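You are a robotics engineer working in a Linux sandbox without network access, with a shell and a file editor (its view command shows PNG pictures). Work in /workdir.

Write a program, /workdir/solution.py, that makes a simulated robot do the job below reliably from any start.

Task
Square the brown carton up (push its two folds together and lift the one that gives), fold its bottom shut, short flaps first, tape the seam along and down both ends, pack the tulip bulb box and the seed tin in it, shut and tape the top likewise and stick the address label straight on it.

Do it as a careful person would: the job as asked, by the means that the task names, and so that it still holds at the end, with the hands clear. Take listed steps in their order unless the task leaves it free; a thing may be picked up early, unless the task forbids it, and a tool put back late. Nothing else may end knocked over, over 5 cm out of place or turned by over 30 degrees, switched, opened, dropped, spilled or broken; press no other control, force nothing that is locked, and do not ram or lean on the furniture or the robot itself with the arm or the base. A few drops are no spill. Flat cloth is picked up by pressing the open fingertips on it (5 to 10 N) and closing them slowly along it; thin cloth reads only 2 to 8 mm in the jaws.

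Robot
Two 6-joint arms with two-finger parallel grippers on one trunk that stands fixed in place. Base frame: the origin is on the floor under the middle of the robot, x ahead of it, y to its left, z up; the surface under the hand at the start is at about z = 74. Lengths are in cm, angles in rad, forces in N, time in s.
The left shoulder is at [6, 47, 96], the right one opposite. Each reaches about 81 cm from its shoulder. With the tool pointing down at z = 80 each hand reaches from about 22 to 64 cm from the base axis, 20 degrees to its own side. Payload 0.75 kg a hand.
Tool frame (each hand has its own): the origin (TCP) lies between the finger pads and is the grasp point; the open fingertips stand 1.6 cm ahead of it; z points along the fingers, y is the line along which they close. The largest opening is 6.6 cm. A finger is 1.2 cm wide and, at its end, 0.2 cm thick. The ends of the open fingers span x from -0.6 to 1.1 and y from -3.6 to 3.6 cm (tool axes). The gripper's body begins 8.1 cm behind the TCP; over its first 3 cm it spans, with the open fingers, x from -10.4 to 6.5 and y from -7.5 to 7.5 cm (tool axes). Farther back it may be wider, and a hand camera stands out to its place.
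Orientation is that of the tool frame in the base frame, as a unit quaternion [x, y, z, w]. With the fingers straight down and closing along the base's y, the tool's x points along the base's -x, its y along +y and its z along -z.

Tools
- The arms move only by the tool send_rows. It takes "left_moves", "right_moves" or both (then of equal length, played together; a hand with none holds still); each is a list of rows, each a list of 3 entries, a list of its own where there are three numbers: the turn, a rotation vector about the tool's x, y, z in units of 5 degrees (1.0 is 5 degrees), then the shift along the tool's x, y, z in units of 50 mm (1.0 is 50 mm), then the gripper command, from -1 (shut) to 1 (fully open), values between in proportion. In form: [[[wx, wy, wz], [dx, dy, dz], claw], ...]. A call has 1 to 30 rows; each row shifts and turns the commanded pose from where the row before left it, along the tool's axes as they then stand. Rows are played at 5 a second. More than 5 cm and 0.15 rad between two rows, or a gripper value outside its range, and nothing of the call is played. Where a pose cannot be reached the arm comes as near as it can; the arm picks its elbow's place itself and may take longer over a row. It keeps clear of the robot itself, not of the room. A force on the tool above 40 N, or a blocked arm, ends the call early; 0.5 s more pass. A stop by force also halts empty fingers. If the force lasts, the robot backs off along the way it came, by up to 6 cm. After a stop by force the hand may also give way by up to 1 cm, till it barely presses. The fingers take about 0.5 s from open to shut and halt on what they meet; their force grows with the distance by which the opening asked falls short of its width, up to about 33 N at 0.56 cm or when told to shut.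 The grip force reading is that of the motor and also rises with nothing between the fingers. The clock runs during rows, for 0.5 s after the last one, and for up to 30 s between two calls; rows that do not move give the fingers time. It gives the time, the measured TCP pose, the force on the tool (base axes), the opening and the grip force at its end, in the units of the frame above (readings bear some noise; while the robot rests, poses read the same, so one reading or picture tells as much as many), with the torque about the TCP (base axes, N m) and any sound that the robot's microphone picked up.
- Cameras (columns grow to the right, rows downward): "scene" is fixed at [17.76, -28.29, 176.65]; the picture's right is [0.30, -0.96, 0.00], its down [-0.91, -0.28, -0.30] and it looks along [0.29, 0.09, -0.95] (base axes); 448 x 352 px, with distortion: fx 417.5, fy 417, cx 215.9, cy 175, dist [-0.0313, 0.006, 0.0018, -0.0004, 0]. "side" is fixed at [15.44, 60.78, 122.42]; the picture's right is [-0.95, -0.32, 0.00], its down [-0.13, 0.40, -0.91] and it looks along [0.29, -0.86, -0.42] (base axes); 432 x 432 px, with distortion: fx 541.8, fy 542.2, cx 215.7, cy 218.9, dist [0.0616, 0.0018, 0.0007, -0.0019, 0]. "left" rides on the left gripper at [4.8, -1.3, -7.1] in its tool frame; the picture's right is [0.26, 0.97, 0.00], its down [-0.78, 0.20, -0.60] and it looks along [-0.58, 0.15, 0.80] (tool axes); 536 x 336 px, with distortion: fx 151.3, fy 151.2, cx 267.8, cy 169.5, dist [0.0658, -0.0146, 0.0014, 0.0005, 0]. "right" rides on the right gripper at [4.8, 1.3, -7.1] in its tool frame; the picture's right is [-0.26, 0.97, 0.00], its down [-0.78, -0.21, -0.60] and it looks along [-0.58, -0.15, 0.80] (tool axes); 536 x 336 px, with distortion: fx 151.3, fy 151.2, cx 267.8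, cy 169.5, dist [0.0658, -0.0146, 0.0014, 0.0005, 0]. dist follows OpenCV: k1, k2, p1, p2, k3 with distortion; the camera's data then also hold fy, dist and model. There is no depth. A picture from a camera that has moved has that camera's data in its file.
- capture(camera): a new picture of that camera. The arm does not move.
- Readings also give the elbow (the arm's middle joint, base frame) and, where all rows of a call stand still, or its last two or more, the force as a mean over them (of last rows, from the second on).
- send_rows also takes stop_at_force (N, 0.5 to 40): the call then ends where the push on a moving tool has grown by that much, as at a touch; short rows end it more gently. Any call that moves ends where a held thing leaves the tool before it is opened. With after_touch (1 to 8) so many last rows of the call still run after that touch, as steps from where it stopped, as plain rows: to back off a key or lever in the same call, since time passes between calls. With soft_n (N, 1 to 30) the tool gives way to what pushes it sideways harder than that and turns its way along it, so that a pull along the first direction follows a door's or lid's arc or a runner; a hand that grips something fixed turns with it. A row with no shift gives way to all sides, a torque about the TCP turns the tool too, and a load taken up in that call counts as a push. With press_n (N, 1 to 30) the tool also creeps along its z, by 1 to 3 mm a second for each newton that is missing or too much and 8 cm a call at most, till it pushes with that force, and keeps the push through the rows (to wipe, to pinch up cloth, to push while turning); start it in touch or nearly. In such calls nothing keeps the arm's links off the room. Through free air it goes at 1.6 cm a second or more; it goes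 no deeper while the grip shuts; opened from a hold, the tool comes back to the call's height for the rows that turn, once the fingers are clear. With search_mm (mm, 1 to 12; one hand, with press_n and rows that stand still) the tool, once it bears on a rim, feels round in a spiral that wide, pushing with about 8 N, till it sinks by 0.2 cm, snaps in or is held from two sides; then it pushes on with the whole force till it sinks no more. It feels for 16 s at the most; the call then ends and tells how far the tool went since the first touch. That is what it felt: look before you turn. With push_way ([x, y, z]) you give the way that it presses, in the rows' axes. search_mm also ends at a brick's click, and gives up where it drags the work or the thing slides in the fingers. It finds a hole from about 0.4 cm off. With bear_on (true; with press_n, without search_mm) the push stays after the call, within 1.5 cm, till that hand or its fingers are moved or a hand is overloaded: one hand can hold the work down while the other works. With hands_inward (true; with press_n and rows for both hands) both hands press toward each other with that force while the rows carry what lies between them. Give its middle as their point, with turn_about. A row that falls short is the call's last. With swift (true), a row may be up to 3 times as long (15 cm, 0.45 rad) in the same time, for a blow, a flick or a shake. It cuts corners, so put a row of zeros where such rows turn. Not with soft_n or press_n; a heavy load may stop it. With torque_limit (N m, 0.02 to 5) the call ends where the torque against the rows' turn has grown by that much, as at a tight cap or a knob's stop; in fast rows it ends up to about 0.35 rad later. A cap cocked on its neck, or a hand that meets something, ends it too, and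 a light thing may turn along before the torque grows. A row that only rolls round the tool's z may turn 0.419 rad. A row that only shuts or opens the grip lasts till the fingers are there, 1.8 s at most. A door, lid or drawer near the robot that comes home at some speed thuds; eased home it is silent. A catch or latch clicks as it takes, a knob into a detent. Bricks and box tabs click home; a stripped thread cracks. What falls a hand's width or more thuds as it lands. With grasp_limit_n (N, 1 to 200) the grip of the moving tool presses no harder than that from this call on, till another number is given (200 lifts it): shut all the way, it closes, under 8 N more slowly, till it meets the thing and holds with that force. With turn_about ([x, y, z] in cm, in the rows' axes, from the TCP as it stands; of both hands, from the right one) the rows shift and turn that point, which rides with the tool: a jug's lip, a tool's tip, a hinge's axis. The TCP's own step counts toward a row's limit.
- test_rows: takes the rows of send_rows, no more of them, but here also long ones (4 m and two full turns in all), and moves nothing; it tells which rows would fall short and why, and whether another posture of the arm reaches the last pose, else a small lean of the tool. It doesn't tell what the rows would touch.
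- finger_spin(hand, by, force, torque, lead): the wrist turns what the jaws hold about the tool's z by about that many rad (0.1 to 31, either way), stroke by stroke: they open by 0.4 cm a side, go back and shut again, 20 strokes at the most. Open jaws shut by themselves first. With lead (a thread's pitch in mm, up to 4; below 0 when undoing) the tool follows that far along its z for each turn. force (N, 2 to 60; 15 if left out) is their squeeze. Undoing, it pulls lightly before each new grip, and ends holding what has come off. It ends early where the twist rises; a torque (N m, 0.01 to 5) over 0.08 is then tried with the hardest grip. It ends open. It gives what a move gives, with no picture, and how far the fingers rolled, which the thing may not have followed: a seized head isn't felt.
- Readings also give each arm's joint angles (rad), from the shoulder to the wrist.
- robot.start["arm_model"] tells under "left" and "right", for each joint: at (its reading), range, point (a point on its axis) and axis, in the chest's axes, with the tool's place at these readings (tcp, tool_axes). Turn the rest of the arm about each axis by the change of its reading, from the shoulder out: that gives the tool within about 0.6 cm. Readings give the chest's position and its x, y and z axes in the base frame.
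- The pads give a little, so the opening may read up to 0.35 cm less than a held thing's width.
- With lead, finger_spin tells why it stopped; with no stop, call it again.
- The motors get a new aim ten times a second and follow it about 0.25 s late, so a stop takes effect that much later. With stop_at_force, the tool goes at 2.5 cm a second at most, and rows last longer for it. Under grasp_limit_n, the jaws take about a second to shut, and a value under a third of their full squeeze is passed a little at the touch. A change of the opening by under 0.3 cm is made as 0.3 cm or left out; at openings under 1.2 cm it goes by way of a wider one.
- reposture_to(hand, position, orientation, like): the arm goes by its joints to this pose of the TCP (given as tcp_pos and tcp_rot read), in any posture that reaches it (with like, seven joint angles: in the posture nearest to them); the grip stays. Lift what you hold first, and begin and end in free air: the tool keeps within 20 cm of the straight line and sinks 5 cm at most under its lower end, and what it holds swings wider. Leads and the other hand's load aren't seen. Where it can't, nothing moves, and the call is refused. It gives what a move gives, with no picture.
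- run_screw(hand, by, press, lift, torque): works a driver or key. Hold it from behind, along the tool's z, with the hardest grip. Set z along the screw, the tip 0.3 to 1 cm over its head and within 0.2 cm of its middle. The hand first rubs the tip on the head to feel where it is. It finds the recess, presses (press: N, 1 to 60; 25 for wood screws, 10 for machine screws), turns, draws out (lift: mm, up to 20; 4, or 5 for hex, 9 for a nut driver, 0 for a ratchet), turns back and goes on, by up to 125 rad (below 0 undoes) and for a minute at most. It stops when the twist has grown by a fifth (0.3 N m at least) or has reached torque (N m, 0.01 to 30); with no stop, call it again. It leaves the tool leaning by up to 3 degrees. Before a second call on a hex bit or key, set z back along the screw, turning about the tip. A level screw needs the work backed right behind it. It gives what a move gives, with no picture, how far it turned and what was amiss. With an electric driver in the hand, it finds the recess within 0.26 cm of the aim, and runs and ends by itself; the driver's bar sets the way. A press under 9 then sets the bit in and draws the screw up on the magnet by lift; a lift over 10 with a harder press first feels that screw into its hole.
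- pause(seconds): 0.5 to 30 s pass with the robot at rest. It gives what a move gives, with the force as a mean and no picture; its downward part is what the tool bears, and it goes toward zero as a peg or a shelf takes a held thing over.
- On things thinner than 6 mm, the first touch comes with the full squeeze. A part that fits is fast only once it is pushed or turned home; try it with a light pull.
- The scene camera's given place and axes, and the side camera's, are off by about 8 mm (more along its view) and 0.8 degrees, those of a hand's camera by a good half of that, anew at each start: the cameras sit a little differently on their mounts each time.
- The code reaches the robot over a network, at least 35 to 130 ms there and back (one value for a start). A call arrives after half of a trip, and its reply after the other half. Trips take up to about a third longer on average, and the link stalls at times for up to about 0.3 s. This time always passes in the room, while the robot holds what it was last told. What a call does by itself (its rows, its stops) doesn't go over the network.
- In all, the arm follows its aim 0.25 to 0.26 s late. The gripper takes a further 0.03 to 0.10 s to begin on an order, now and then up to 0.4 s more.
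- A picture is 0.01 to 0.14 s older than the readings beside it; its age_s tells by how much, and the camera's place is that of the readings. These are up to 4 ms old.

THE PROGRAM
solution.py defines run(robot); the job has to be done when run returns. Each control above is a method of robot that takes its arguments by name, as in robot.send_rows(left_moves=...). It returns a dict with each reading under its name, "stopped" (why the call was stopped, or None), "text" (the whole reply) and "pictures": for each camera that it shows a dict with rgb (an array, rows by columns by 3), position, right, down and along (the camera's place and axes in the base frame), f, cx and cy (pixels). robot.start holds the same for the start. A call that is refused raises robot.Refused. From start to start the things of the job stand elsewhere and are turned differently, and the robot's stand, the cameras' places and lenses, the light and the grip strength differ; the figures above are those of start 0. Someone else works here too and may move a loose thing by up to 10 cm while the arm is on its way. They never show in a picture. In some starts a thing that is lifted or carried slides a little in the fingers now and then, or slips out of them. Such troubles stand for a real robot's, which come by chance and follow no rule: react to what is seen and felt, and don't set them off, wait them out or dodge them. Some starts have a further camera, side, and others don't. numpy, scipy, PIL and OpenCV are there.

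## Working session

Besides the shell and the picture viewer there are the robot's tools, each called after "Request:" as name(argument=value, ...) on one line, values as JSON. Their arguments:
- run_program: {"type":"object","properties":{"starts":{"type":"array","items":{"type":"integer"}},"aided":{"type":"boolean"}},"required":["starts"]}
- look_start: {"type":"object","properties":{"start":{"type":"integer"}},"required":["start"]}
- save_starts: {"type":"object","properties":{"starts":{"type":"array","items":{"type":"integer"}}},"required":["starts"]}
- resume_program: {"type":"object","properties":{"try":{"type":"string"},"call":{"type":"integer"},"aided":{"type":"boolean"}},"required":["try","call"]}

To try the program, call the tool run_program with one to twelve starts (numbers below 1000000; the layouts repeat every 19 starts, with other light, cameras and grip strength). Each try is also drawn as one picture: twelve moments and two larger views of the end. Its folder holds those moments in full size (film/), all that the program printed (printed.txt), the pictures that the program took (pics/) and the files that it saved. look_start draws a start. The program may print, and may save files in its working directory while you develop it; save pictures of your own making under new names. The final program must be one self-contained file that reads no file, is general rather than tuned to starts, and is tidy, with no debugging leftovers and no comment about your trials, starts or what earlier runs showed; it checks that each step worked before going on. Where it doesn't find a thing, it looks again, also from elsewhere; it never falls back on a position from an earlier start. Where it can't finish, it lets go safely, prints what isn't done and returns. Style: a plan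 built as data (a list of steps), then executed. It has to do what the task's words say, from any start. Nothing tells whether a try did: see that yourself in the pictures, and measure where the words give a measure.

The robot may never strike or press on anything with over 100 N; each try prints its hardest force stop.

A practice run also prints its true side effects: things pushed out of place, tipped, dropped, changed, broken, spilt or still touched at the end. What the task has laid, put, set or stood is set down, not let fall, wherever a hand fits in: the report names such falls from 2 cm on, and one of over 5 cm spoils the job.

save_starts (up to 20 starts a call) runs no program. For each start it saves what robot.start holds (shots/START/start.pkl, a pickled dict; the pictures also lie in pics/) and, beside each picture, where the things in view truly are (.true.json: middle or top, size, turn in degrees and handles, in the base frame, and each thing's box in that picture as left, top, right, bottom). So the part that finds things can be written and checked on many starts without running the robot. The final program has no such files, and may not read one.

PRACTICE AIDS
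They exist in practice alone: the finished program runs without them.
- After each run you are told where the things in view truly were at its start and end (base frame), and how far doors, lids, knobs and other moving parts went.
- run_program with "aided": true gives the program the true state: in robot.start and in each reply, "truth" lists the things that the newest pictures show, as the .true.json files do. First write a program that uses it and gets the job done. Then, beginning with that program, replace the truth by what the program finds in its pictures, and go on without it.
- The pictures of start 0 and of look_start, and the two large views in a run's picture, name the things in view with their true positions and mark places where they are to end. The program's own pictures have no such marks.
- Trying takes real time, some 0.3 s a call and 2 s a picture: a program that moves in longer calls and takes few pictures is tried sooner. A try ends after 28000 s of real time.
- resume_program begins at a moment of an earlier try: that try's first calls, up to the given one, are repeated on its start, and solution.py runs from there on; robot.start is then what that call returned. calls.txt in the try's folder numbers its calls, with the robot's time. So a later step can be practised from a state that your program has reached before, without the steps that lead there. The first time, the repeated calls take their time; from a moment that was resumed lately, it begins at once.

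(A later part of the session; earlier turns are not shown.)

```bash
cd /workdir && cat src/30_camera.py src/35_fit.py src/40_things.py src/45_job.py
```

```text
# ---------------------------------------------------------------- pictures and calibration

CELL = 0.25  # cell size of top views
SURVEY = {  # joint angles that show each hand camera the table in many ways
    "left": [(-1.0, 0.35, 1.6, 0.6, 0.7, -1.85), (-0.78, 0.35, 1.4, -0.1, 1.2, -0.85),
             (-1.0, 0.7, 1.05, -0.8, 0.6, -0.7), (-0.9, 0.25, 1.6, -0.05, 1.0, 0.2),
             (-0.45, 0.05, 1.95, -0.85, 1.05, 0.9), (-1.1, 0.45, 1.25, 0.05, 1.3, 1.4),
             (-0.76, 0.3, 1.5, -0.1, 1.15, 2.1), (-0.8, 0.4, 1.35, -0.75, 0.7, 2.6)],
    "right": [(0.15, -0.24, 2.17, 0.0, 1.17, -1.9), (0.8, -0.05, 1.95, -0.1, 1.05, -1.2),
              (0.5, 0.05, 2.05, 0.85, 0.9, -0.1), (0.65, -0.05, 2.1, -0.45, 0.9, 0.5),
              (-0.05, -0.2, 2.3, 1.25, 1.4, 0.85), (-0.3, -0.2, 2.25, 1.05, 1.0, 1.4),
              (0.9, 0.5, 1.1, -0.2, 1.4, 1.65), (0.7, 0.1, 1.6, 0.0, 1.35, 2.3)]}


class Picture:
    """A picture with its camera's place."""

    def __init__(self, data):
        self.rgb = np.asarray(data["rgb"])
        self.log = np.log(self.rgb.astype(np.float32) + 12)
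        self.p = vec(*data["position"])
        self.R = frame(vec(*data["along"]), vec(*data["right"]))
        self.K = np.array([[data["f"], 0, data["cx"]], [0, data.get("fy", data["f"]), data["cy"]], [0, 0, 1]])
        self.dist = vec(*data.get("dist", [0] * 5))

    @cached_property
    def tints(self):
        """Red over green, green over blue and brightness, with the table as the measure of the light."""
        green = is_green(self.log)
        log = self.log - (np.median(self.log[green], 0) if green.mean() > 0.01 else vec(4.55, 4.82, 4.57))
        return log[..., 0] - log[..., 1] - 0.27, log[..., 1] - log[..., 2] + 0.25, log.mean(-1)

    @cached_property
    def shades(self):
        """For each kind of surface, how much each pixel looks like it, from -1 to 1."""
        warm, yellow, light = self.tints

        def shade(*terms):
            return np.clip(np.min(terms, 0), -1, 1).astype(np.float32)

        pale = shade((warm + 0.13) / 0.1, (0.16 - warm) / 0.08, (0.21 - yellow) / 0.1, (light - 0.05) / 0.25)
        return {"card": shade((warm + 0.02) / 0.15, (yellow - 0.18) / 0.12),
                "lit card": shade((warm + 0.02) / 0.15, (light - 0.05) / 0.3),
                "red": shade((warm - 0.35) / 0.2, (0.36 - yellow) / 0.2),
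                "grey": shade((warm + 0.16) / 0.06, (0.12 - warm) / 0.06, (0.13 - yellow) / 0.06, (0.05 - light) / 0.15),
                "pale": pale, "paper": pale}

    def nudge(self, by):
        self.p, self.R = self.p + by[:3], rot(by[3:]) @ self.R

    def pixel(self, points):
        local = (np.asarray(points) - self.p) @ self.R
        x, y = np.moveaxis(local[..., :2] / np.maximum(local[..., 2:], 1e-3), -1, 0)
        k1, k2, p1, p2, k3 = self.dist
        r = np.minimum(x * x + y * y, 4.5)
        gain = 1 + r * (k1 + r * (k2 + r * k3))
        bent = [x * gain + 2 * p1 * x * y + p2 * (r + 2 * x * x), y * gain + p1 * (r + 2 * y * y) + 2 * p2 * x * y]
        return np.stack(bent, -1) * np.diag(self.K)[:2] + self.K[:2, 2]

    def ray(self, pixels):
        pixels = np.asarray(pixels, float)
        flat = cv2.undistortPoints(pixels.reshape(-1, 1, 2), self.K, self.dist).reshape(pixels.shape)
        return np.concatenate([flat, np.ones_like(flat[..., :1])], -1) @ self.R.T

    def ground(self, pixels, z):
        """Where the rays through these pixels meet height z."""
        ray = self.ray(pixels)
        return self.p + ray * (z - self.p[2]) / ray[..., 2:]

    def sample(self, image, points):
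        """The image's values at a two-dimensional array of points."""
        where = np.clip(self.pixel(points), -9, 2000).astype(np.float32)
        return cv2.remap(image, where[..., 0], where[..., 1], cv2.INTER_LINEAR)


def floor_grid(z=TABLE, cell=CELL):
    x, y = np.meshgrid(np.arange(85, 10, -cell), np.arange(50, -85, -cell), indexing="ij")
    return np.stack([x, y, np.full_like(x, z)], -1)


def morph(mask, operation, radius):
    size = 2 * int(radius) + 1
    disk = cv2.getStructuringElement(cv2.MORPH_ELLIPSE, (size, size))
    return cv2.morphologyEx(mask.astype(np.uint8), operation, disk) > 0


def largest(mask):
    labels, count = ndimage.label(mask)
    return labels == 1 + np.argmax(np.bincount(labels.ravel())[1:]) if count else mask


def blur(image, sigma):
    return cv2.GaussianBlur(image.astype(np.float32), (0, 0), sigma)


def is_green(log):
    return (log[..., 1] - log[..., 0] > 0.13) & (log[..., 1] - log[..., 2] > 0.05)


def is_brown(log):
    warmth = log[..., 0] - log[..., 1]
    return (warmth > 0.08) & (warmth < 0.45) & (log[..., 1] - log[..., 2] > 0.2)


def table_map(scene):
    """Points on the table and the flat carton, and which of them are that."""
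    points = floor_grid()
    log = scene.sample(scene.log, points)
    card = morph(largest(morph(is_brown(log), cv2.MORPH_OPEN, 4)), cv2.MORPH_CLOSE, 8)
    wood = largest(morph(is_green(log), cv2.MORPH_CLOSE, 2))
    points[..., 2] += blur(morph(card, cv2.MORPH_DILATE, 1), 2)
    return points, morph(morph(wood | card, cv2.MORPH_CLOSE, 3), cv2.MORPH_ERODE, 4)


def drift(points, camera):
    """How what is seen at points of a level plane drifts as the camera shifts and turns."""
    ray = points - camera
    move = np.concatenate([np.broadcast_to(np.eye(3), (len(ray), 3, 3)), np.cross(np.eye(3), ray[:, None])], 1)
    return move[..., :2] - ray[:, None, :2] * move[..., 2:] / ray[:, None, 2:]


def mismatch(scene, picture, flat, points, usable, scale):
    """Normal equations, in both cameras' poses, of the difference between their top views."""
    ray = points - picture.p
    near = norm(ray, axis=-1)
    seen = (usable & (picture.sample(flat, points) > 0.9) & (-ray[..., 2] > 0.33 * near)).astype(np.float32)
    if seen.sum() * CELL**2 < 300:
        return None
    crop = ndimage.find_objects(seen.astype(int))[0]
    points, seen, shrink = points[crop], seen[crop], max(1, int(scale / CELL / 1.2))

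    def small(image):
        size = (image.shape[1] // shrink, image.shape[0] // shrink)
        return cv2.resize(image.astype(np.float32), size, interpolation=cv2.INTER_AREA)

    weight, cells = small(seen), small(points)
    cell, inside = abs(cells[0, 0, 0] - cells[1, 0, 0]), weight > 0.9

    def features(source):
        log = small(source.sample(source.log, points) * seen[..., None])
        hue, light, wide = (blur(layer, k * scale / cell) / np.maximum(blur(weight, k * scale / cell), 1e-3) for
                            layer, k in ((log[..., 0] - log[..., 1], 1), (log.mean(-1), 1), (log.mean(-1), 3)))
        return np.stack([hue, light - wide], -1)

    ours, theirs = features(picture), features(scene)
    slope = -np.stack(np.gradient((ours + theirs) / 2, axis=(0, 1)), -1)[inside] / cell
    ours, theirs, cells = ours[inside], theirs[inside], cells[inside].astype(float)
    error = ours - theirs * np.clip((ours.std(0) + 0.01) / (theirs.std(0) + 0.01), 0.7, 1.4)
    error -= np.median(error, 0)
    J = np.einsum("nfk,npk->nfp", slope, np.concatenate([drift(cells, picture.p), -drift(cells, scene.p)], 1))
    noise = np.maximum(1.5 * np.median(np.abs(error), 0), 0.008) + 0.25 * scale * norm(slope, axis=-1)
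    trust = np.minimum(1, 30 / small(near[crop])[inside])[:, None] * cell / max(scale, 0.5)
    weighted = (J * (trust**2 / 30 / (noise**2 + 0.25 * error**2))[..., None]).reshape(-1, 12)
    return weighted.T @ J.reshape(-1, 12), weighted.T @ error.ravel(), np.corrcoef(ours[:, 0], theirs[:, 0])[0, 1]


def register(scene, picture, points, usable):
    """Move a hand picture's camera till its top view matches the scene's; give the fit's weights."""
    soft = blur(picture.log, 0.7)
    flat = morph(morph(is_green(soft) | is_brown(soft), cv2.MORPH_CLOSE, 2), cv2.MORPH_ERODE, 1).astype(np.float32)
    given, prior = Pose(picture.p, picture.R), np.diag(vec(1.5, 1.5, 1.5, 0.1, 0.1, 0.1) ** -2)
    for scale in (2.5, 1.2, 0.6, 0.3):
        for gain in (1.5, 1.5, 1.5, 1, 1):
            found = mismatch(scene, picture, flat, points, usable, scale)
            if found is None:
                return None
            H, slope, likeness = found
            moved = np.r_[picture.p - given.p, rotvec(picture.R @ given.R.T)]
            picture.nudge(gain * np.linalg.solve(H[:6, :6] + prior, slope[:6] - prior @ moved))
    return H if likeness > 0.8 else None


class Eyes:
    """Takes pictures and knows where the cameras truly are."""

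    def __init__(self, rig):
        self.rig = rig
        self.scene_error = np.zeros(6)
        self.mounts, self.latest = {}, {}
        for hand, arm in rig.arms.items():
            picture, tool = Picture(rig.robot.start["pictures"][hand]), forward(hand, arm.q)
            self.mounts[hand] = Pose(tool.R.T @ (picture.p - tool.p), tool.R.T @ picture.R)

    def capture(self, camera):
        return Picture(self.rig.robot.capture(camera=camera)["pictures"][camera])

    def joints(self, hand, picture):
        """The joint readings that go with a hand picture."""
        R = picture.R @ self.mounts[hand].R.T
        return inverse(hand, Pose(picture.p - R @ self.mounts[hand].p, R), self.rig.arms[hand].q)

    def camera(self, arm, q):
        tool, mount = arm.true(q), self.mounts[arm.hand]
        R = tool.R @ mount.R
        return Pose(tool.p + tool.R @ mount.p + R @ arm.mount[:3], R @ rot(arm.mount[3:]))

    def look(self, camera="scene"):
        """A picture with its camera's true place; the same one till an arm has moved."""
        moves, picture = self.latest.get(camera, (None, None))
        if moves == self.rig.moves:
            return picture
        picture = self.capture(camera)
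        self.latest[camera] = self.rig.moves, picture
        if camera == "scene":
            picture.nudge(self.scene_error)
        else:
            picture.p, picture.R = self.camera(self.rig.arms[camera], self.joints(camera, picture))
        return picture

    def survey(self, hand):
        """Find the hand camera's place, as the scene camera has it, in many postures."""
        scene, shots = self.capture("scene"), []
        for q in SURVEY[hand]:
            self.rig.swing(**{hand: vec(*q)})
            self.rig.stay(hand, rows=2)
            picture = self.capture(hand)
            shots.append((picture, self.joints(hand, picture)))
        self.rig.swing(**{hand: PARK[hand]})
        points, usable = table_map(scene)
        fits = [(picture, q, register(scene, picture, points, usable)) for picture, q in shots]
        return [(hand, q, Pose(picture.p, picture.R), H) for picture, q, H in fits if H is not None]

    def calibrate(self, views):
        """Fit the joints' offsets and the cameras' errors to surveyed views; give each view's misfit."""
        spread = np.r_[0.5, 0.5, 0.8, rad([0.5] * 3), np.tile(
            np.r_[rad([1.2, 0.4, 0.4, 3, 2, 2]), [0.15] * 3, 0.35, 0.35, 0.6, rad([0.35] * 3)], 2)]
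        slack = np.diag(vec(0.1, 0.1, 0.1, 0.002, 0.002, 0.002) ** 2)
        terms = [(np.linalg.solve(H[:6, :6], H[:6, 6:]),
                  np.linalg.cholesky(np.linalg.inv(np.linalg.inv(H[:6, :6]) + slack)).T) for *_, H in views]

        def errors(x):
            self.scene_error, *parts = np.split(x * spread, [6, 12, 15, 21, 27, 30])
            for i, arm in enumerate(self.rig.arms.values()):
                arm.offset, arm.base, arm.mount = parts[3 * i:3 * i + 3]
            found = []
            for (hand, q, seen, _), (coupling, weight) in zip(views, terms):
                model = self.camera(self.rig.arms[hand], q)
                error = np.r_[model.p - seen.p, rotvec(model.R @ seen.R.T)]
                found.append(weight @ (error + coupling @ self.scene_error))
            return np.array(found)

        x, trust = np.zeros(len(spread)), np.ones((len(views), 1))
        for _ in range(4):
            x = least_squares(lambda v: np.r_[(trust * errors(v)).ravel(), v], x, method="lm", xtol=1e-3).x
            misfit = (errors(x) ** 2).sum(1)
            trust = (1 + misfit[:, None] / 20) ** -0.5
        return misfit


# ---------------------------------------------------------------- fitting shapes to pictures
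# A shape is a list of convex parts, each given by the shade that it shows and by its corners.

def cuboid(s, t, z):
    return vec(*product(*map(np.atleast_1d, (s, t, z))))


def drum(s, t, z, radius):
    return np.vstack([cuboid(s + radius * cos(angle), t + radius * sin(angle), z) for angle in range(0, 360, 15)])


def search(picture, shape, z, yaws, avoid=()):
    """The place where a top view is most like the shape, away from the blocks to avoid."""
    cell = 0.5
    half = int(max(norm(corners[:, :2], axis=1).max() for _, corners in shape) / cell) + 5
    views = [picture.sample(picture.shades[shade], floor_grid(z + corners[:, 2].max(), cell)) for shade, corners in shape]
    grid, found = floor_grid(z, cell), []
    barred = sum((block.distance(grid, level=True) < 0 for block in avoid), 0)
    for yaw in yaws:
        likeness = -9.0 * barred
        for (_, corners), view in zip(shape, views):
            inside = np.zeros((2 * half + 1,) * 2, np.uint8)
            outline = half - (corners @ turn(Z, yaw).T)[:, 1::-1] / cell
            cv2.fillConvexPoly(inside, cv2.convexHull(outline.round().astype(np.int32)), 1)
            ring = morph(inside, cv2.MORPH_DILATE, 4) & (inside == 0)
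            likeness = likeness + cv2.filter2D(view, -1, inside / inside.sum() - ring / ring.sum())
        found.append((likeness.max(), Place(grid.reshape(-1, 3)[likeness.argmax()], yaw)))
    return max(found, key=lambda f: f[0])[1]


def rim(picture, corners):
    """Weights of the corners that give points round a part's silhouette, and the outward way at each."""
    local = (corners - picture.p) @ picture.R
    hull = cv2.convexHull((local[:, :2] / np.maximum(local[:, 2:], 0.1)).astype(np.float32), returnPoints=False)[:, 0]
    weights, sides, pick = [], [], np.eye(len(corners))
    for a, b in zip(hull, np.roll(hull, -1)):
        across = np.cross(corners[b] - corners[a], unit(corners[a] - picture.p))
        count = int(norm(across) / 0.7 + 0.6)
        weights += [pick[a] + (i + 0.5) / count * (pick[b] - pick[a]) for i in range(count)]
        sides += [corners[b] - corners[a]] * count
    points = np.reshape(weights, (-1, len(corners))) @ corners
    along = picture.pixel(points + 0.01 * np.reshape(sides, (-1, 3))) - picture.pixel(points)
    return np.reshape(weights, (-1, len(corners))), along[:, ::-1] * (1, -1) / norm(along, axis=1, keepdims=True).clip(1e-9)


def edges(picture, model, x, steps, reach):
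    """How far (cm) the pictured edges lie outside the model's, where they show, and how that changes with x."""
    variants = [model(x + step) for step in np.diag(steps)]
    offsets, slopes, shown, hidden = [], [], [], []
    for i, (shade, corners) in enumerate(model(x)):
        weights, outward = rim(picture, corners)
        pixels = picture.pixel(weights @ corners)
        scale = norm(picture.pixel(weights @ corners + 0.1 * picture.R[:, 0]) - pixels, axis=1).clip(1e-3) / 0.1
        line = pixels[:, None] + np.linspace(-reach, reach, 15)[:, None] * (outward * scale[:, None])[:, None]
        profile, grey = (cv2.remap(picture.shades[kind], *np.moveaxis(line.clip(-9, 2000).astype(np.float32), -1, 0),
                                   cv2.INTER_LINEAR, borderValue=np.nan) for kind in (shade, "grey"))
        inner, outer = np.nan_to_num(profile[:, :2].mean(1)), np.nan_to_num(profile[:, -2:].mean(1))
        hidden.append(np.isnan(profile).any(1) | (grey[:, -2:].mean(1) > 0) & (shade != "paper"))
        shown.append((inner - outer > 0.9) & ~hidden[-1])
        offsets.append(reach * (2 * np.nan_to_num(profile.mean(1)) - inner - outer) / np.maximum(inner - outer, 0.1))
        slopes.append(np.column_stack([((picture.pixel(weights @ variant[i][1]) - pixels) * outward).sum(1) / scale
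                                       for variant in variants]))
    return [np.concatenate(part) for part in (offsets, slopes, shown, hidden)]


def fit(pictures, model, start, spread, reaches=(2.4, 2.4, 1.5, 1.5, 0.9, 0.9, 0.7)):
    """The numbers x that make model(x) match the pictures, and the share of its open edges that then do."""
    spread, change = vec(*spread), np.zeros(len(start))
    for reach in reaches:
        found = [edges(picture, model, start + change * spread, 0.02 * spread, reach) for picture in pictures]
        offset, slope, shown, hidden = map(np.concatenate, zip(*found))
        slope, step = slope / 0.02, 0 * change
        for _ in range(3):
            weight = shown / ((0.25 * reach) ** 2 + (offset - slope @ step) ** 2) / 3
            step = np.linalg.solve((slope.T * weight) @ slope + np.eye(len(step)), (slope.T * weight) @ offset - change)
        change = change + step
    matched = shown & (np.abs(offset - slope @ step) < 0.3)
    return start + change * spread, matched.sum() / max((~hidden).sum(), 0.5 * len(hidden))


def locate(pictures, shape, guess, extras=(), spread=(3, 3, 10)):
    """Fit a shape that stands level near a place; extras are further numbers that the shape takes."""
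    def model(x):
        place = Place((*x[:2], guess.p[2]), x[2])
        return [(shade, place.world(corners)) for shade, corners in shape(*x[3:])]

    x, match = fit(pictures, model, vec(*guess.p[:2], guess.yaw, *extras), spread)
    return Place((*x[:2], guess.p[2]), x[2]), x[3:], match


# ---------------------------------------------------------------- the things' measures and shapes

CARD, FLAP = 0.35, 7.5
LONG, WIDE, HIGH = 10.68, 7.68, 5.15  # from the carton's middle to its walls' and long flaps' creases
FLAT = 2 * (LONG + WIDE)  # from fold to fold of the flat carton
ON_FLAPS, ON_BOTTOM = TABLE + 2 * HIGH + FLAP - 0.05, TABLE + 2 * HIGH + 0.1  # heights of the upper creases
ROLLER, ROLLER_RADIUS = vec(23.45, -3.27, 0), 1.25  # in the gun's frame, from the handle's middle
NOSE, GUN_LEVEL = 24.0, TABLE + 2.9
GUN_HEFT = vec(45, 4, 0)
PINCH = 0.6  # how far ahead of the TCP a handle pivots
LABEL, LABEL_LEVEL = (11.4, 7.6), TABLE + 7.5

Item = namedtuple("Item", "name length width height oblong weight tilt")
TULIPS = Item("tulip bulb box", 13.0, 5.2, 7.0, True, 1.5, 5)
TIN = Item("seed tin", 5.5, 5.5, 7.5, False, 1.0, 0)


def both_ways(half):
    return -half, half


def tube_shape(angle):
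    """The lying carton, from its left fold, with its side walls raised by angle."""
    s, z = 2 * WIDE * cos(angle), 2 * WIDE * abs(sin(angle))
    ends, width = vec(-0.1, 2 * LONG + 0.1), both_ways(HIGH + FLAP - 0.1)
    return [("card", np.vstack([cuboid(ends, width, (0, CARD)), cuboid(ends + s, width, z + 1.5 * CARD)]))]


def box_shape(level, shear=0, near=0, far=0, left=0, right=0, *sway):
    """The standing carton, from the middle of its upper creases, with its flaps bent in by these angles."""
    def walls(z):
        return cuboid(both_ways(LONG + CARD / 2), both_ways(WIDE + CARD / 2), z)

    def flap(out, half, reach, z, angle):
        crease = np.outer(both_ways(half), np.cross(Z, out)) + (reach + CARD / 2) * out + z * Z
        return np.vstack([crease, crease + FLAP * (cos(angle) * Z - sin(angle) * out)])

    parts = [walls((-2 * HIGH, 0))]
    if level == ON_FLAPS:
        parts.append(np.vstack([walls(-2 * HIGH), walls(TABLE - level) + (*sway, 0)]))
    if near < 80:
        parts += [flap(-Y, LONG - 0.2, WIDE, 0, near), flap(Y, LONG - 0.2, WIDE, 0, far)]
    if left < 30:
        parts += [flap(-X, WIDE - 0.3, LONG, -0.4, left), flap(X, WIDE - 0.3, LONG, -0.4, right)]
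    parts = [("card", part) for part in parts] + [("lit card", walls(CARD / 2))] * int(near >= 80)
    return [(shade, part + np.outer(part[:, 1] * sin(shear), X)) for shade, part in parts]


def item_shape(item):
    if item.oblong:
        return [("pale", cuboid(both_ways(item.length / 2), both_ways(item.width / 2), (0, item.height)))]
    return [("pale", drum(0, 0, item.height, item.width / 2))]


def label_shape():
    return [("paper", cuboid(both_ways(LABEL[0] / 2), both_ways(LABEL[1] / 2), 0))]


def feeder_shape():
    """The label, and the feeder's top on three sides of it."""
    rims = ((6.2, 8.5), (-6, 6)), ((-3, 8), (4.3, 6)), ((-3, 8), (-6, -4.3))
    return label_shape() + [("grey", cuboid(s, t, 0)) for s, t in rims]


def gun_shape():
    return [("red", cuboid((-6, 6), (-1.2, 1.2), (-1.7, 1.7))), ("red", drum(12.4, 2.5, 2.5, 3.8)),
            ("card", drum(12.4, 2.5, (-2.4, 2.4), 5.5))]


class Block:
    """A level box that stands for a thing in the way."""

    def __init__(self, place, s, t, z):
        low, high = vec(s, t, z).T
        self.place, self.half = place.moved(*(low + high) / 2), (high - low) / 2

    def distance(self, points, level=False):
        return (np.abs(self.place.local(points)) - self.half)[..., :2 if level else 3].max(-1)


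def item_block(item, place):
    return Block(place, both_ways(item.length / 2), both_ways(item.width / 2), (0, item.height))


def feeder_blocks(label):
    return [Block(label, (-3.3, 8.6), (-6.2, 6.2), (-9, 0)), Block(label, (-5.7, 0), (-3.8, 3.8), (-1, 0))]


def gun_blocks(gun):
    return [Block(gun, s, t, (-4, 2.9)) for s, t in (((-6, 6), (-1.2, 1.2)), ((5, 18), (-3, 8)), ((18, 24.7), (-4.5, 3)))]


ORIGIN = Place((0, 0, 0), 0)
STAND = Block(ORIGIN, (-40, 17.3), (-90, 90), (0, 83.3))


# ---------------------------------------------------------------- finding the things

LOOKOUT = {"left": tip(vec(24, 14, 108), aim(-25, 78)), "right": tip(vec(26, -38, 108), aim(0, 78))}
ALL_ROUND = range(-180, 180, 10)
OPEN, CREASED, SHUT = (0, 0, 0, 0), (0, 0, 53, 53), (90, 90, 90, 90)  # angles of an end's flaps


def held_pose(angle, along, across, up, roll, yaw):
    """The gun in the tool's frame, swung by angle from the fingers' line."""
    R = turn(Y, angle - 90) @ rot(rad(vec(roll, 0, yaw)))
    return Pose(R @ vec(along, across, up), R)


class Job:
    """The robot and what is known of the things on its table."""

    def __init__(self, robot):
        self.rig = Rig(robot)
        self.eyes = Eyes(self.rig)
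        self.attempt = 0  # of the step at hand
        self.table = self.leaflet = self.label = self.gun = None
        self.flat, self.angle = None, 0  # the lying carton's left fold, and how far it is raised
        self.box = None  # the middle of the standing carton's upper creases
        self.held = None  # the gun in the right hand
        self.items = {}
        self.places = {}  # where the carton is to be for each stage

    def views(self, lookouts=HANDS):
        """The scene camera's picture, then those of the hands, raised over the table."""
        yield self.eyes.look()
        for hand in lookouts:
            self.rig.fly(**{hand: LOOKOUT[hand]})
            self.rig.stay(hand, rows=2)
            picture = self.eyes.look(hand)
            self.rig.park(hand)
            yield picture

    def find(self, name, seek, needed, lookouts=HANDS):
        for picture in self.views(lookouts):
            place, extras, match = seek(picture)
            self.report(name, place, extras, match, picture)
            if match >= needed:
                return place, extras
        raise Trouble(f"the {name} is not to be seen")

    def fixtures(self):
        return [STAND, *self.leaflet, *feeder_blocks(self.label), *gun_blocks(self.gun)]

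    def find_table(self):
        """The table's outline, and the leaflet that stands at its back."""
        picture, grid = self.eyes.look(), floor_grid()
        wood = largest(morph(morph(is_green(picture.sample(picture.log, grid)), cv2.MORPH_CLOSE, 6), cv2.MORPH_OPEN, 6))
        if wood.sum() * CELL**2 < 1500:
            raise Trouble("the table is not to be seen")
        self.table = ConvexHull(grid[wood, :2]).equations
        pale = (picture.sample(picture.shades["pale"], grid) > 0) & (self.inland(grid) > 0)
        for block in feeder_blocks(self.label):
            pale &= block.distance(grid, level=True) > 5
        sheet, self.leaflet = largest(morph(pale, cv2.MORPH_CLOSE, 3)), []
        if sheet.sum() * CELL**2 > 130:
            middle, (s, t), yaw = cv2.minAreaRect(grid[sheet, :2].astype(np.float32))
            self.leaflet.append(Block(Place((*middle, TABLE), yaw), both_ways(s / 2), both_ways(t / 2), (0, 16)))

    def inland(self, points):
        """How far within the table's outline points lie."""
        return -(points[..., :2] @ self.table[:, :2].T + self.table[:, 2]).max(-1)

    def find_label(self):
        self.label, _ = self.find("label", lambda picture: locate(
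            [picture], label_shape, search(picture, feeder_shape(), LABEL_LEVEL, ALL_ROUND)), 0.65)

    def find_gun(self):
        self.gun, _ = self.find("tape gun", lambda picture: locate(
            [picture], gun_shape, search(picture, gun_shape()[:2], GUN_LEVEL, ALL_ROUND)), 0.55, HANDS[::-1])

    def seek_item(self, picture, item):
        others = [item_block(other, place) for other, place in self.items.items() if other != item and item == TIN]
        guess = search(picture, item_shape(item), TABLE, range(0, 180, 10) if item.oblong else [0],
                       self.leaflet + feeder_blocks(self.label) + others)
        return locate([picture], lambda: item_shape(item), guess)

    def find_item(self, item):
        self.items[item], _ = self.find(item.name, lambda picture: self.seek_item(picture, item), 0.7)
        return self.items[item]

    def find_lying_carton(self):
        def seek(picture):
            fits = [locate([picture], tube_shape, search(picture, tube_shape(angle), TABLE, range(-135, -39, 5)),
                           [angle], (3, 3, 10, spread)) for angle, spread in ((2, 1), (28, 12), (55, 15), (85, 15))]
            return max(fits, key=lambda found: found[2])

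        self.flat, (self.angle,) = self.find("lying carton", seek, 0.6)

    def find_box(self, near, flaps, lookouts=HANDS):
        """Look for the standing carton near a place, then all over; give its shear."""
        level, shut = near.p[2], flaps == SHUT
        spread = 2, 2, 8, 4 if flaps == OPEN and level == ON_FLAPS else 1, *[0.1 if shut else 3] * 4, 0.4, 0.4
        top = [("card", cuboid(both_ways(LONG), both_ways(WIDE), 0))]

        def seek(picture):
            guesses = near, search(picture, top, level, near.yaw + np.arange(-60, 61, 10))
            return max((locate([picture], lambda *x: box_shape(level, *x), guess, (0, *flaps, 0, 0), spread)
                        for guess in guesses), key=lambda found: found[2])

        self.box, extras = self.find("standing carton", seek, 0.45 if shut else 0.28, lookouts)
        return extras[0]

    def find_gun_in_hand(self):
        """See how far the gun has swung in the pinch, and let the arm know its lever and weight."""
        arm, pictures = self.rig.right, [self.eyes.look(), self.eyes.look("right")]
        tool, shape = arm.pose, gun_shape() + [("grey", drum(*ROLLER[:2], (-2.4, 2.4), ROLLER_RADIUS))]

        def model(x):
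            held = held_pose(*x)
            return [(shade, (corners @ held.R.T + held.p) @ tool.R.T + tool.p) for shade, corners in shape]

        x, match = max((fit(pictures[:1], model, vec(angle, 0, 0, 0.9, 0, 0), (8, 0.6, 0.2, 0.3, 1.5, 1.5))
                        for angle in (26, 34, 42, 50, 58)), key=lambda found: found[1])
        self.report("held", None, x, match, pictures[0])
        if match < 0.15:
            raise Trouble("the tape gun is not to be seen in the hand")
        self.held = held = held_pose(*x)
        arm.lever, arm.heft = held.p + held.R @ ROLLER, held.R @ GUN_HEFT
```

```bash
cd /workdir && cat src/55_square.py src/60_close.py src/65_tape.py src/70_pack.py src/75_label.py
```

```text
# ---------------------------------------------------------------- squaring the carton and standing it up
# The lying carton's frame has its origin on the table at the left fold, and s toward the right fold.

def on_flat(flat, z):
    return flat.tool(FLAT / 2, 0, z, 180, 90, 90)


def at_left_fold(flat, s, z, pitch=66):
    return flat.tool(s, 0, z, 0, pitch, -90)


def at_right_fold(flat, s, z, pitch=92):
    return flat.tool(FLAT + s + 0.2 + 0.015 * (pitch - 80), 0, z, 180, pitch, 90)


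def behind_left_fold(flat, s, z=1.4):
    return flat.tool(s, 0, z, 0, 35)


def astride_fold(flat, angle, sink=0.8):
    """The open right hand, with one finger on the top wall and the other outside the raised right fold."""
    pitch = 65
    back = 6.6 * (sin(pitch) + cos(pitch) / np.tan(rad(max(angle, pitch)))) - 3.3 * sin(pitch)
    s, z = 2 * (LONG + WIDE * cos(angle)) + 0.15, CARD + 2 * WIDE * sin(angle)
    return flat.tool(s - back, 0, z - sink - 3.3 * cos(pitch), 180, pitch, 90)


def slide_carton(job, goal):
    """Press on the flat carton and take it along, circling a little where it has to turn much."""
    rig, start = job.rig, job.flat
    ends = [place.moved(FLAT / 2) for place in (start, goal)]
    laps = int(max(0, abs(wrap(goal.yaw - start.yaw)) / 2 - norm(ends[1].p - ends[0].p)) / 7 + 0.8)
    path = []
    for share in np.linspace(0, 1, 8 * laps + 2):
        middle, round_about = ends[0].toward(ends[1], share), 1.2 * (heading(360 * laps * share) - X)
        path.append(on_flat(Place(middle.p + round_about, middle.yaw).moved(-FLAT / 2), 0.7))
    rig.right.grip = 1
    rig.fly(right=[on_flat(start, 12), *path])
    rig.move(right=on_flat(start, 2.5))
    rig.settle("right")
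    rig.move(right=path[0], step=0.6)
    rig.press(right=-8 * Z)
    rig.move(right=path, step=0.7, swing=0.04, hold=2)
    rig.press(right=0 * Z)
    rig.move(right=on_flat(goal, 12))
    rig.park()


def crack_carton(job, left_pitch, right_pitches, force):
    """Push the two folds together, and lift the right one as it gives."""
    rig, flat = job.rig, job.flat
    along = flat.way(1)

    def rising(angle, off=0):
        return flat.tool(2 * (LONG + WIDE * cos(angle)) + 0.45 + off, 0, 2 * WIDE * sin(angle) - 0.6, 180, 88, 90)

    rig.left.grip = rig.right.grip = -1
    rig.fly(left=[at_left_fold(flat, *stage) for stage in ((-2, 10, 60), (-1, 0, left_pitch), (-1, 0, 52))],
            right=[at_right_fold(flat, 1, 12), at_right_fold(flat, 1, 0), rising(70)])
    rig.move(left=at_left_fold(flat, -1, 3, left_pitch), right=at_right_fold(flat, 1, 3))
    rig.settle(*HANDS)
    rig.move(left=at_left_fold(flat, -1, 1.2, left_pitch), right=at_right_fold(flat, 1, 1.2), step=0.4)
    rig.touch("left", at_left_fold(flat, -1, -1.5, left_pitch), 7)
    rig.press(left=-10 * Z)
    rig.touch("right", at_right_fold(flat, 1, -1.5), 7)
    (s, _, left_z), (_, _, right_z) = flat.local(tip_of(rig.left.target)), flat.local(tip_of(rig.right.pose))
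    job.trace("floor", left_z, right_z)
    flat = flat.moved(s + 0.3)
    rig.move(right=at_right_fold(flat, -0.3, right_z + 0.1, right_pitches[0]), step=0.3)
    rig.press(rows=6, left=0.85 * force * along - 10 * Z, right=-force * along)
    job.trace("hands")
    rig.move(right=at_right_fold(flat, -0.3, 1.8, right_pitches[0]), step=0.4)
    rig.move(right=[at_right_fold(flat, -0.3, 1.8, pitch) for pitch in right_pitches[1:]], swing=0.02, hold=2)
    job.trace("hands")
    for angles, push in ((range(15, 36, 5), 6), (range(40, 71, 5), 3)):
        rig.move(left=[at_left_fold(flat, -0.3, left_z, np.interp(a, (35, 65), (left_pitch, 52))) for a in angles],
                 right=[rising(a) for a in angles], step=1, push={"left": 0.8 * push * along - 8 * Z, "right": -push * along})
        job.trace("hands")
    rig.move(right=[rising(55), rising(40), rising(35, 3), shifted(rising(35, 3), 8 * Z)], step=1.5, push={"right": 0 * Z})
    rig.press(left=0 * Z)
    rig.move(left=[at_left_fold(flat, -1.8, 1, 52), at_left_fold(flat, -2.5, 10, 52)], step=1.5)
    rig.park()


def overbend_carton(job, shift):
    """Raise the walls, take the carton right by shift, and lean it well past square, so that it springs back to square."""
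    rig, flat, first = job.rig, job.flat, min(job.angle, 95)
    along, moved = flat.way(1), flat.moved(shift)
    near = shifted(astride_fold(flat, first, 0), 2.2 * along)
    rig.left.grip = rig.right.grip = 1
    rig.fly(left=[behind_left_fold(flat, -3, 10), behind_left_fold(flat, -2), behind_left_fold(moved, 0)],
            right=[shifted(near, 8 * Z), near, astride_fold(flat, 100), astride_fold(moved, 135)])
    rig.move(left=behind_left_fold(flat, -2, 2.5), right=shifted(near, 1.5 * Z))
    rig.settle(*HANDS, within=0.25)
    rig.move(left=[behind_left_fold(flat, s) for s in (-1.3, -0.4)], right=[near, astride_fold(flat, first + 1, 0)], step=1.2)
    for last, push in ((55, 2), (100, 1.5)):
        angles = np.arange(last, first, -5)[::-1]
        if len(angles):
            rig.move(left=[behind_left_fold(flat, -0.4 - 0.005 * a) for a in angles],
                     right=[astride_fold(flat, a) for a in angles], step=1,
                     push={"left": 0.8 * push * along, "right": -push * along})
            first = last
            job.trace("tube")
    if shift:
        rig.move(left=behind_left_fold(moved, -0.9, 2), right=astride_fold(moved, 100), step=1, push={"left": 1.5 * along})
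    rig.press(right=-2 * along - 6 * Z)
    rig.move(left=[behind_left_fold(moved, s, z) for s, z in ((-5, 4), (-8, 12), (-12, 21))], step=2, push={"left": 0 * Z})
    rig.move(right=[astride_fold(moved, a) for a in range(105, 136, 5)], step=1, hold=8)
    job.trace("tube")
    rig.move(right=[astride_fold(moved, a, 0.5) for a in range(130, 99, -5)], step=1, push={"right": 0 * Z})
    rig.move(right=shifted(rig.right.target, -8 * rig.right.target.R[:, 2]))
    rig.park()


def to_near_flap(top, pitch, swivel):
    """The way of the right hand onto the near flap of the lying carton's top wall."""
    def hand(depth, extra):
        R = aim(top.yaw + 90, pitch + extra, -90) @ turn(Y, swivel)
        return tip(top.at(0, -HIGH - 1.3) - depth * R[:, 2], R)

    return [shifted(hand(9, 10), 7 * Z), shifted(hand(8.5, 5), -1.3 * Z), shifted(hand(4, 2), -0.5 * Z), hand(0, 0)]


def top_wall(flat, angle):
    return flat.moved(LONG + 2 * WIDE * cos(angle), 0, CARD / 2 + 2 * WIDE * sin(angle))


def standing_up(top, goal, pitch, swivel):
    """The way of the pinched flap from the lying carton to the one that stands on its top flaps."""
    def hand(place, z, pitch):
        return tip(place.at(z=z), aim(place.yaw + 90, pitch, -90) @ turn(Y, swivel))

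    start, end = top.moved(t=-HIGH - 1.3), goal.moved(t=WIDE, z=1.3)
    return [hand(start, 8, pitch), hand(start.toward(end, 0.4), 13, 42), hand(end, 10, 70),
            hand(end, 3.5, 87), hand(end, -0.3, 87), hand(end, 10, 87)]


def stand_carton(job, goal, pitch, swivel):
    """Pinch a bottom flap, let the carton hang from it, and set it down on its top flaps."""
    rig, top = job.rig, top_wall(job.flat, job.angle)
    approach, way = to_near_flap(top, pitch, swivel), standing_up(top, goal, pitch, swivel)
    rig.right.grip = 1
    rig.fly(right=approach + way)
    rig.move(right=approach[1])
    rig.settle("right")
    rig.move(right=approach[2:], step=1.5)
    rig.jaws(rows=6, limit=15, right=-1)
    job.trace("hands")
    rig.move(right=way[:4], push={"right": 0.9 * Z})
    rig.settle("right")
    rig.move(right=way[4], step=0.7, hold=1, push={"right": 0 * Z})
    job.trace("hands")
    rig.jaws(right=0)
    rig.move(right=way[5])
    rig.park()


# ---------------------------------------------------------------- folding an end shut

def grip_for(width):
    return width / 3.3 - 1


def beside_flap(angle, radius, off):
    """How far inward and up from its crease a point lies that is off the outside of a bent flap."""
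    return radius * sin(angle) - off * cos(angle), radius * cos(angle) + off * sin(angle)


def at_short_flap(box, side, angle, az, pitch, off=0.4, up=0):
    inward, z = beside_flap(angle, np.interp(angle, (30, 75, 135, 160), (6.3, 4.0, 3.5, 3.3)), off)
    return box.tool(side * (LONG - inward), 0, z - 0.4 + up, 90 + 90 * side + az, pitch, 90 * side)


def crease_short_flaps(job):
    """Fold both short flaps in at once, so that the pushes cancel, and let them spring back."""
    rig, box = job.rig, job.box

    def both(*stages):
        return {hand: [at_short_flap(box, side, angle, 0, 60, off, up) for angle, off, up in stages]
                for hand, side in zip(HANDS, (-1, 1))}

    rig.left.grip = rig.right.grip = -1
    rig.fly(**both((0, 3, 8), (0, 2, 0), (105, 0.4, 0)))
    rig.move(**both((0, 2, 0)))
    rig.settle(*HANDS)
    rig.move(step=1, hold=3, **both(*[(angle, 0.4, 0) for angle in range(0, 106, 15)]))
    rig.move(step=2, **both((60, 1, 0), (40, 2.5, 2), (0, 4, 10)))


def pin_short_flaps(job):
    """Overbend the right short flap, hold the left one, and wedge the right fingers between their tips."""
    rig, box = job.rig, job.box

    def left(angle, off=0.4, up=0):
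        return at_short_flap(box, -1, angle, -25, np.interp(angle, (45, 100), (20, 25)), off, up)

    def right(angle, off=0.4, up=0):
        return at_short_flap(box, 1, angle, 0, np.interp(angle, (110, 150), (60, 78)), off, up)

    def wedge(z, roll=-90, s=0):
        return box.tool(s, -2.7, z, 180, 90, roll)

    over = [wedge(9, 90, 5), wedge(9, 0, 5), wedge(9, -90, 5), wedge(5), wedge(2)]
    rig.left.grip = rig.right.grip = -1
    rig.fly(left=[left(45, 1, 8), left(100)], right=[right(45, 1, 10), right(150), *over, wedge(-2)])
    rig.move(left=left(45, 1, 1), right=right(45, 1, 1))
    rig.settle(*HANDS, within=0.25)
    angles = range(60, 151, 15)
    rig.move(step=1, hold=15, push={"left": -4 * Z},
             left=[left(min(angle, 100)) for angle in angles], right=[right(angle) for angle in angles])
    rig.move(left=left(80), push={"left": -2 * Z})
    rig.move(right=[right(120), right(90, 1.5), right(70, 2, 1), *over], swing=0.14)
    rig.settle("right")
    rig.move(right=wedge(-0.6), step=1)
    rig.settle("right")
    rig.jaws(right=grip_for(3.6))
    for width in np.arange(3.92, 6.6, 0.32):
        before = rig.right.width
        rig.jaws(rows=1, right=grip_for(width))
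        if rig.right.width - before < 0.17:
            break
    width = rig.right.width
    rig.jaws(rows=1, right=grip_for(width - 0.35))
    rig.jaws(rows=1, right=grip_for(width + 0.08))
    rig.move(right=wedge(-2.2), step=0.5, hold=1, push={"right": -3 * Z})
    rig.move(left=[left(80, 1.2), shifted(left(80, 1.7), box.way(-8))], push={"left": 0 * Z})


def fold_far_flap(job):
    """One left finger folds the far long flap; the other then hooks the far wall."""
    rig, box = job.rig, job.box

    def left(angle, off=0.5, back=0):
        inward, z = beside_flap(angle, np.interp(angle, (30, 90), (6.2, 5.5)), off)
        pose = box.tool(-5.2 - back, WIDE - inward, z, -27, 26, -13)
        return shifted(pose, 3.4 * pose.R[:, 1])

    rig.move(left=[left(0, 2.5, 12), left(0, 2.5, 3), left(0, 2)], grip={"left": 1})
    rig.settle("left")
    rig.move(left=left(0))
    for angle in (20, 45, 70, 90):
        rig.move(left=left(angle), step=0.7, push={"left": -4.5 * box.way(0, cos(angle), sin(angle))})
    rig.press(left=-7 * Z)
    rig.jaws(rows=2, right=-0.5)
    rig.move(right=[shifted(rig.right.target, box.way(*by)) for by in ((0, 0, 2), (0, -0.5, 5), (8, 0, 14))],
             step=1.5, push={"right": 0 * Z})


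def fold_near_flap(job):
    rig, box = job.rig, job.box

    def right(angle, off=0.4):
        inward, z = beside_flap(angle, np.interp(angle, (10, 90), (6.5, 4.5)), off)
        return box.tool(0, inward + 3.3 - WIDE, z, 180, 55)

    rig.right.grip = 1
    rig.fly(right=[shifted(right(0, 2), box.way(2, 0, 10)), right(0, 2), right(90)])
    rig.move(right=right(0, 2))
    rig.settle("right")
    rig.move(right=right(0))
    hook = rig.left.target
    for angle in (20, 45, 70, 90):
        rig.move(left=hook, right=right(angle), step=0.7,
                 push={"left": box.way(0, -4 * cos(angle), -7), "right": 4 * box.way(0, cos(angle), -sin(angle))})
    rig.press(right=-9 * Z)


def shift_hold(rig, hand, pose, force, grip=1):
    """Lift a hand off the carton and press it down again at pose."""
    rig.press(rows=1, **{hand: 0 * Z})
    rig.move(grip={hand: grip}, **{hand: [shifted(rig.arms[hand].target, 2.5 * Z), shifted(pose, 2.2 * Z)]})
    rig.settle(hand, within=0.25)
    rig.move(step=1, **{hand: pose})
    rig.press(rows=3, **{hand: -force * Z})


def hand_over_flaps(job):
    """Hand over hand, till the left fingers hold both flaps near the right end."""
    rig, box = job.rig, job.box
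    shift_hold(rig, "left", box.tool(-6, 0, 0.4, -25, 26), 10)
    shift_hold(rig, "right", box.tool(9.5, 0, 0.4, 180, 50), 8)
    shift_hold(rig, "left", box.tool(5, 0, 0.4, -35, 28), 12)
    rig.move(right=[shifted(rig.right.target, box.way(*by)) for by in ((0, 0, 2), (8, 0, 14))], push={"right": 0 * Z})


# ---------------------------------------------------------------- taping

def take_gun(job):
    """Pinch the handle from above, and lift it so that the gun swings down in the pinch."""
    rig, gun = job.rig, job.gun

    def hand(s, z, pitch=90, az=0):
        return Pose(gun.at(1 + s, 0, 1 + z), aim(gun.yaw + az, pitch))

    lift = [hand(2, 14, 70), hand(8, 25, 35), hand(10, 32, 8, 15)]
    rig.right.grip = 1
    rig.fly(right=[hand(0, 20), hand(0, 0), *lift])
    rig.move(right=hand(0, 3))
    rig.settle("right")
    rig.move(right=hand(0, 0), step=1.5)
    rig.jaws(rows=5, limit=200, right=-1)
    rig.move(right=lift, step=2.5, push={"right": 2 * Z})
    rig.right.push = 0 * Z


def note_gun_in_hand(job):
    job.held = held = job.find_gun_in_hand()
    job.rig.right.lever, job.rig.right.heft = held.p + held.R @ ROLLER, held.R @ GUN_HEFT


def with_gun(job, gun):
    """The TCP pose that puts the held gun in a pose."""
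    R = gun.R @ job.held.R.T
    return Pose(gun.p - R @ job.held.p, R)


def at_roller(job, s, z, lean, t=0):
    """The TCP pose with the roller's middle at a point over the seam; the gun leans back by lean."""
    R = job.box.R @ turn(Y, -lean) @ np.column_stack([-Z, -X, Y])
    return with_gun(job, Pose(job.box.at(s, t, z) - R @ ROLLER, R))


def roller_place(job):
    pose = job.rig.right.pose
    return job.box.local(pose.p + pose.R @ job.rig.right.lever)


def lay_tape(job):
    """One strip: up the left end, along the seam, down the right end, and cut."""
    rig, box = job.rig, job.box
    wall, top = LONG + CARD / 2 + ROLLER_RADIUS, CARD / 2 + ROLLER_RADIUS
    side = 0.0

    def roll(s, z, lean, push, step=0.7, **options):
        """Move the roller, keeping it over the seam; tell whether tape was heard to unwind."""
        nonlocal side
        rips = rig.heard.count("rip")
        rig.move(right=at_roller(job, s, z, lean, side), step=step, push={"right": box.way(push[0], 0, push[1])}, **options)
        side = np.clip(side - 0.6 * roller_place(job)[1], -2, 2)
        job.trace()
        return rig.heard.count("rip") > rips

    rig.move(right=[at_roller(job, *stage) for stage in ((22, 7, -30, -4), (8, 6, -15, -8))], step=2.5)
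    note_gun_in_hand(job)
    rig.move(right=[at_roller(job, *stage) for stage in ((-12, 5, -8, -8), (-15.5, 3, -5, -6), (-15.5, -2, 0, -2), (-15, -5, 0))], step=2.5)
    rig.settle("right", within=0.2)
    roll(-wall - 0.5, -5.1, -3, (0, 0))
    rig.heard = ""
    roll(-wall + 2, -5.1, -3, (3.8, 0), hold=2)
    for z in (-3.5, -1.5):
        roll(-wall + 2, z, -3, (3.8, 0))
    roll(-wall + 0.6, -0.3, -3, (1.5, 0))
    roll(-wall + 0.6, top + 0.3, -3, (0.5, 0))
    roll(-9.3, top + 0.3, -3, (0.5, 0))
    force = 6.5
    roll(-9, top, -3, (0.5, -force), hold=1)
    shift_hold(rig, "left", box.tool(1, 5.7, 0.4, -42, 28), 12, grip=-1)
    for s in np.linspace(-6, 8.4, 6):
        if not roll(s, top, np.interp(s, (-9, -4, 8.5), (-3, -8, -38)), (0, -force)):
            force = min(force + 2, 11)
    roll(wall + 1, top, -60, (0, 0))
    roll(wall + 1.2, -3.2, -80, (0, 0), step=1)
    job.checkpoint("wall")
    for z in (-3.2, -3.9, -4.6):
        roll(wall, z, -84, (-5, 0))
    job.trace(1)
    rig.heard = ""
    for lean in (-50, -42, -35, -28):
        roll(wall, -5.3, lean, (-4, 0), step=1.5)
        if "snap" in rig.heard:
            break
    rig.move(right=at_roller(job, wall + 8, -3, lean), step=1.5, push={"right": 0 * Z})
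    rig.move(left=[shifted(rig.left.target, by) for by in (3 * Z, box.way(-10, 8, 14))], push={"left": 0 * Z})


def return_gun(job):
    """Stand the gun on its nose and lower the handle till it lies as it lay."""
    rig, gun = job.rig, job.gun
    slant = deg(np.arctan2(job.held.R[0, 0], job.held.R[2, 0]))
    reach = vec(NOSE - job.grasp, 0, 0)

    def hand(dip, pitch, up=0):
        pinch = gun.at(NOSE) + (up + 0.8 * sin(dip)) * Z - gun.R @ turn(Y, dip) @ reach
        R = aim(gun.yaw, pitch)
        return Pose(pinch - PINCH * R[:, 2], R)

    rig.move(right=[shifted(rig.right.target, 10 * Z), hand(55, 55 - slant, 10)], step=2.5)
    rig.move(right=hand(55, 55 - slant, 2), step=2)
    rig.settle("right", within=0.3)
    job.trace(2)
    rig.right.lever, rig.right.heft = np.zeros(3), np.zeros(3)
    rig.move(right=[hand(dip, np.interp(dip, (0, 55), (70, 55 - slant))) for dip in range(55, -1, -11)], step=1.5)
    job.trace(2)
    rig.jaws(rows=4, right=0.6)
    rig.move(right=shifted(rig.right.target, 14 * Z))


# ---------------------------------------------------------------- turning over and packing

def best_way(arm, ways):
    """Of several paths, the first that keeps well off the joint limits, or else the best."""
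    rated = [(min(arm.posture(way)[0], 0.12), -i) for i, way in enumerate(ways)]
    return ways[-max(rated)[1]]


def turn_over(job):
    """Squeeze the end walls between the open fingertips, level with the centre of mass, and roll both hands."""
    rig = job.rig
    start, end = job.box.moved(z=-HIGH - 1.3), job.upright.moved(z=-HIGH + 1.3)
    high = [Place((*place.p[:2], 95), place.yaw) for place in (start, end)]
    turning = [(high[0].toward(high[1], angle / 180), angle, 0) for angle in range(0, 181, 20)]
    stages = [(start.moved(z=14), 0, 4), (start, 0, 2), (start, 0, 0), *turning,
              (end.moved(z=1.5), 180, 0), (end, 180, 0), (end, 180, 3), (end.moved(z=16), 180, 5)]

    def hands(way, part=slice(None)):
        return {hand: [tip(axis.at(side * (LONG + CARD / 2 + off)),
                           turn(axis.way(1), way * (angle + lead))
                           @ aim(axis.yaw + 90 + 90 * side, pitch * cos(angle + lead), 180))
                       for axis, angle, off in stages[part]]
                for hand, side, pitch, lead in (("left", -1, 15, 15), ("right", 1, 20, 0))}

    way = max((1, -1), key=lambda w: min(rig.arms[hand].posture(path)[0] for hand, path in hands(w).items()))

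    def go(first, last, squeeze=8, lift=0.5, **options):
        axis = stages[first][0]
        rig.move(**hands(way, slice(first, last)), **options,
                 push={"left": axis.way(squeeze, 0, lift), "right": axis.way(-squeeze, 0, lift)})
        if squeeze: job.trace(1)

    rig.left.grip = rig.right.grip = 1
    rig.fly(**hands(way))
    go(1, 2, 0, 0)
    rig.settle(*HANDS)
    go(2, 3, 0, 0, step=0.6)
    rig.press(rows=4, left=start.way(8), right=start.way(-8))
    go(3, 4, step=2)
    go(4, 7)
    go(7, 10)
    go(10, -3, step=2)
    go(-3, -2, lift=0, step=0.5, hold=1)
    rig.press(rows=3, left=0 * Z, right=0 * Z)
    go(-2, None, 0, 0, step=2)


def over_item(item, place, up=0, tilt=0):
    """The TCP pose for an item's top at a place, its fingers tilted away from the shoulder."""
    outward = heading(azimuth(place.p - SHOULDER["left"]))
    return Pose(place.at(z=item.height + up), turn(np.cross(outward, Z), tilt) @ aim(place.yaw, 90))


def pack(job, item, spot, turns):
    rig, box = job.rig, job.box
    place = job.find_item(item)
    floor = -2 * HIGH + 1.5 * CARD

    def way(grasp, yaw):
        at = place.moved(yaw=grasp)
        inside = [over_item(item, box.moved(s, 0, floor, yaw), up, tilt) for s, up, tilt in (
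            (min(spot, -4.5), 19.5, 12), (min(spot, -3), 9, 7), (spot, 3.2, item.tilt), (spot, 0, item.tilt))]
        return [over_item(item, at, 8), over_item(item, at, -0.2), over_item(item, at, 19.5), *inside]

    grasps = (0, 180) if item.oblong else [azimuth(place.p - SHOULDER["left"]) - place.yaw + by for by in (90, -90)]
    path = best_way(rig.left, [way(grasp, yaw) for yaw in turns for grasp in grasps])
    rig.left.grip = 1
    rig.fly(left=path)
    rig.move(left=shifted(path[1], 3 * Z))
    rig.settle("left")
    rig.move(left=path[1], step=1)
    rig.jaws(rows=6, limit=15, left=-1)
    rig.move(left=path[2:4], step=2.5, push={"left": item.weight * Z})
    rig.settle("left", within=0.25)
    rig.move(left=path[4:6], step=1.5)
    rig.settle("left", within=0.25)
    rig.move(left=path[6], step=0.7, hold=1)
    job.trace(3)
    rig.left.push, rig.left.trim = 0 * Z, np.zeros(6)
    rig.jaws(left=grip_for(item.width + 0.9))
    rig.move(left=[path[5], path[4], path[3]], step=2)
    job.trace(3)


# ---------------------------------------------------------------- the label

def take_label(job):
    """Pinch the end that overhangs the feeder and peel the label off."""
    rig, label = job.rig, job.find_label()
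    job.label_az = -20

    def hand(s, z=0, pitch=12):
        return label.tool(s - LABEL[0] / 2, 0, z, job.label_az, pitch, -90)

    rig.left.grip = 0
    rig.fly(left=[hand(-3, 14, 30), hand(-3), hand(2), hand(-8, 14)])
    rig.move(left=hand(-3))
    rig.settle("left")
    rig.move(left=hand(1.8), step=1)
    rig.settle("left")
    rig.jaws(rows=5, limit=200, left=-1)
    rig.move(left=[hand(0, 1), hand(-4, 2), hand(-8, 6), hand(-8, 16)], step=1)
    job.trace(4)


def stick_label(job):
    """Lay the label on the far half of the top; the right fingers dab it down before the left ones let go."""
    rig, box = job.rig, job.box
    pinched = 1.8 - LABEL[0] / 2

    def left(s, z, pitch=26):
        return box.tool(pinched + s, 3.4, z, job.label_az, pitch, -90)

    def right(s, z):
        return box.tool(s, 3.4, z, 180, 65)

    def dab(s):
        rig.move(right=[shifted(rig.right.target, 1.2 * Z), right(s, 1.5)], push={"right": 0 * Z})
        rig.move(right=right(s, 0.4), step=0.6)
        rig.press(right=-6 * Z)

    rig.right.grip = grip_for(4.2)
    rig.fly(right=[right(10, 14), right(4.5, 0), right(-5, 0)])
    rig.move(left=[left(0, 12, 15), left(0, 8, 15)])
    rig.settle("left")
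    job.trace(4)
    rig.move(left=left(0, 3, 20), step=1)
    rig.move(left=left(0, 0.6), step=0.7)
    rig.settle("left")
    job.trace(4)
    rig.move(right=right(4.7, 3))
    rig.settle("right")
    for s in (4.7, 2.2, -0.3):
        dab(s)
        job.trace(4)
    rig.move(left=left(0, 1.1), grip={"left": grip_for(1.2)}, hold=2)
    rig.move(left=left(-3, 1.1), step=0.5)
    job.trace(4)
    rig.move(left=[left(-10, 3), left(-14, 14)], step=2)
    for s in (-2.6, -4.9):
        dab(s)
        job.trace(4)
    rig.move(right=[right(-4.9, 3), right(5, 14)], push={"right": 0 * Z})
```

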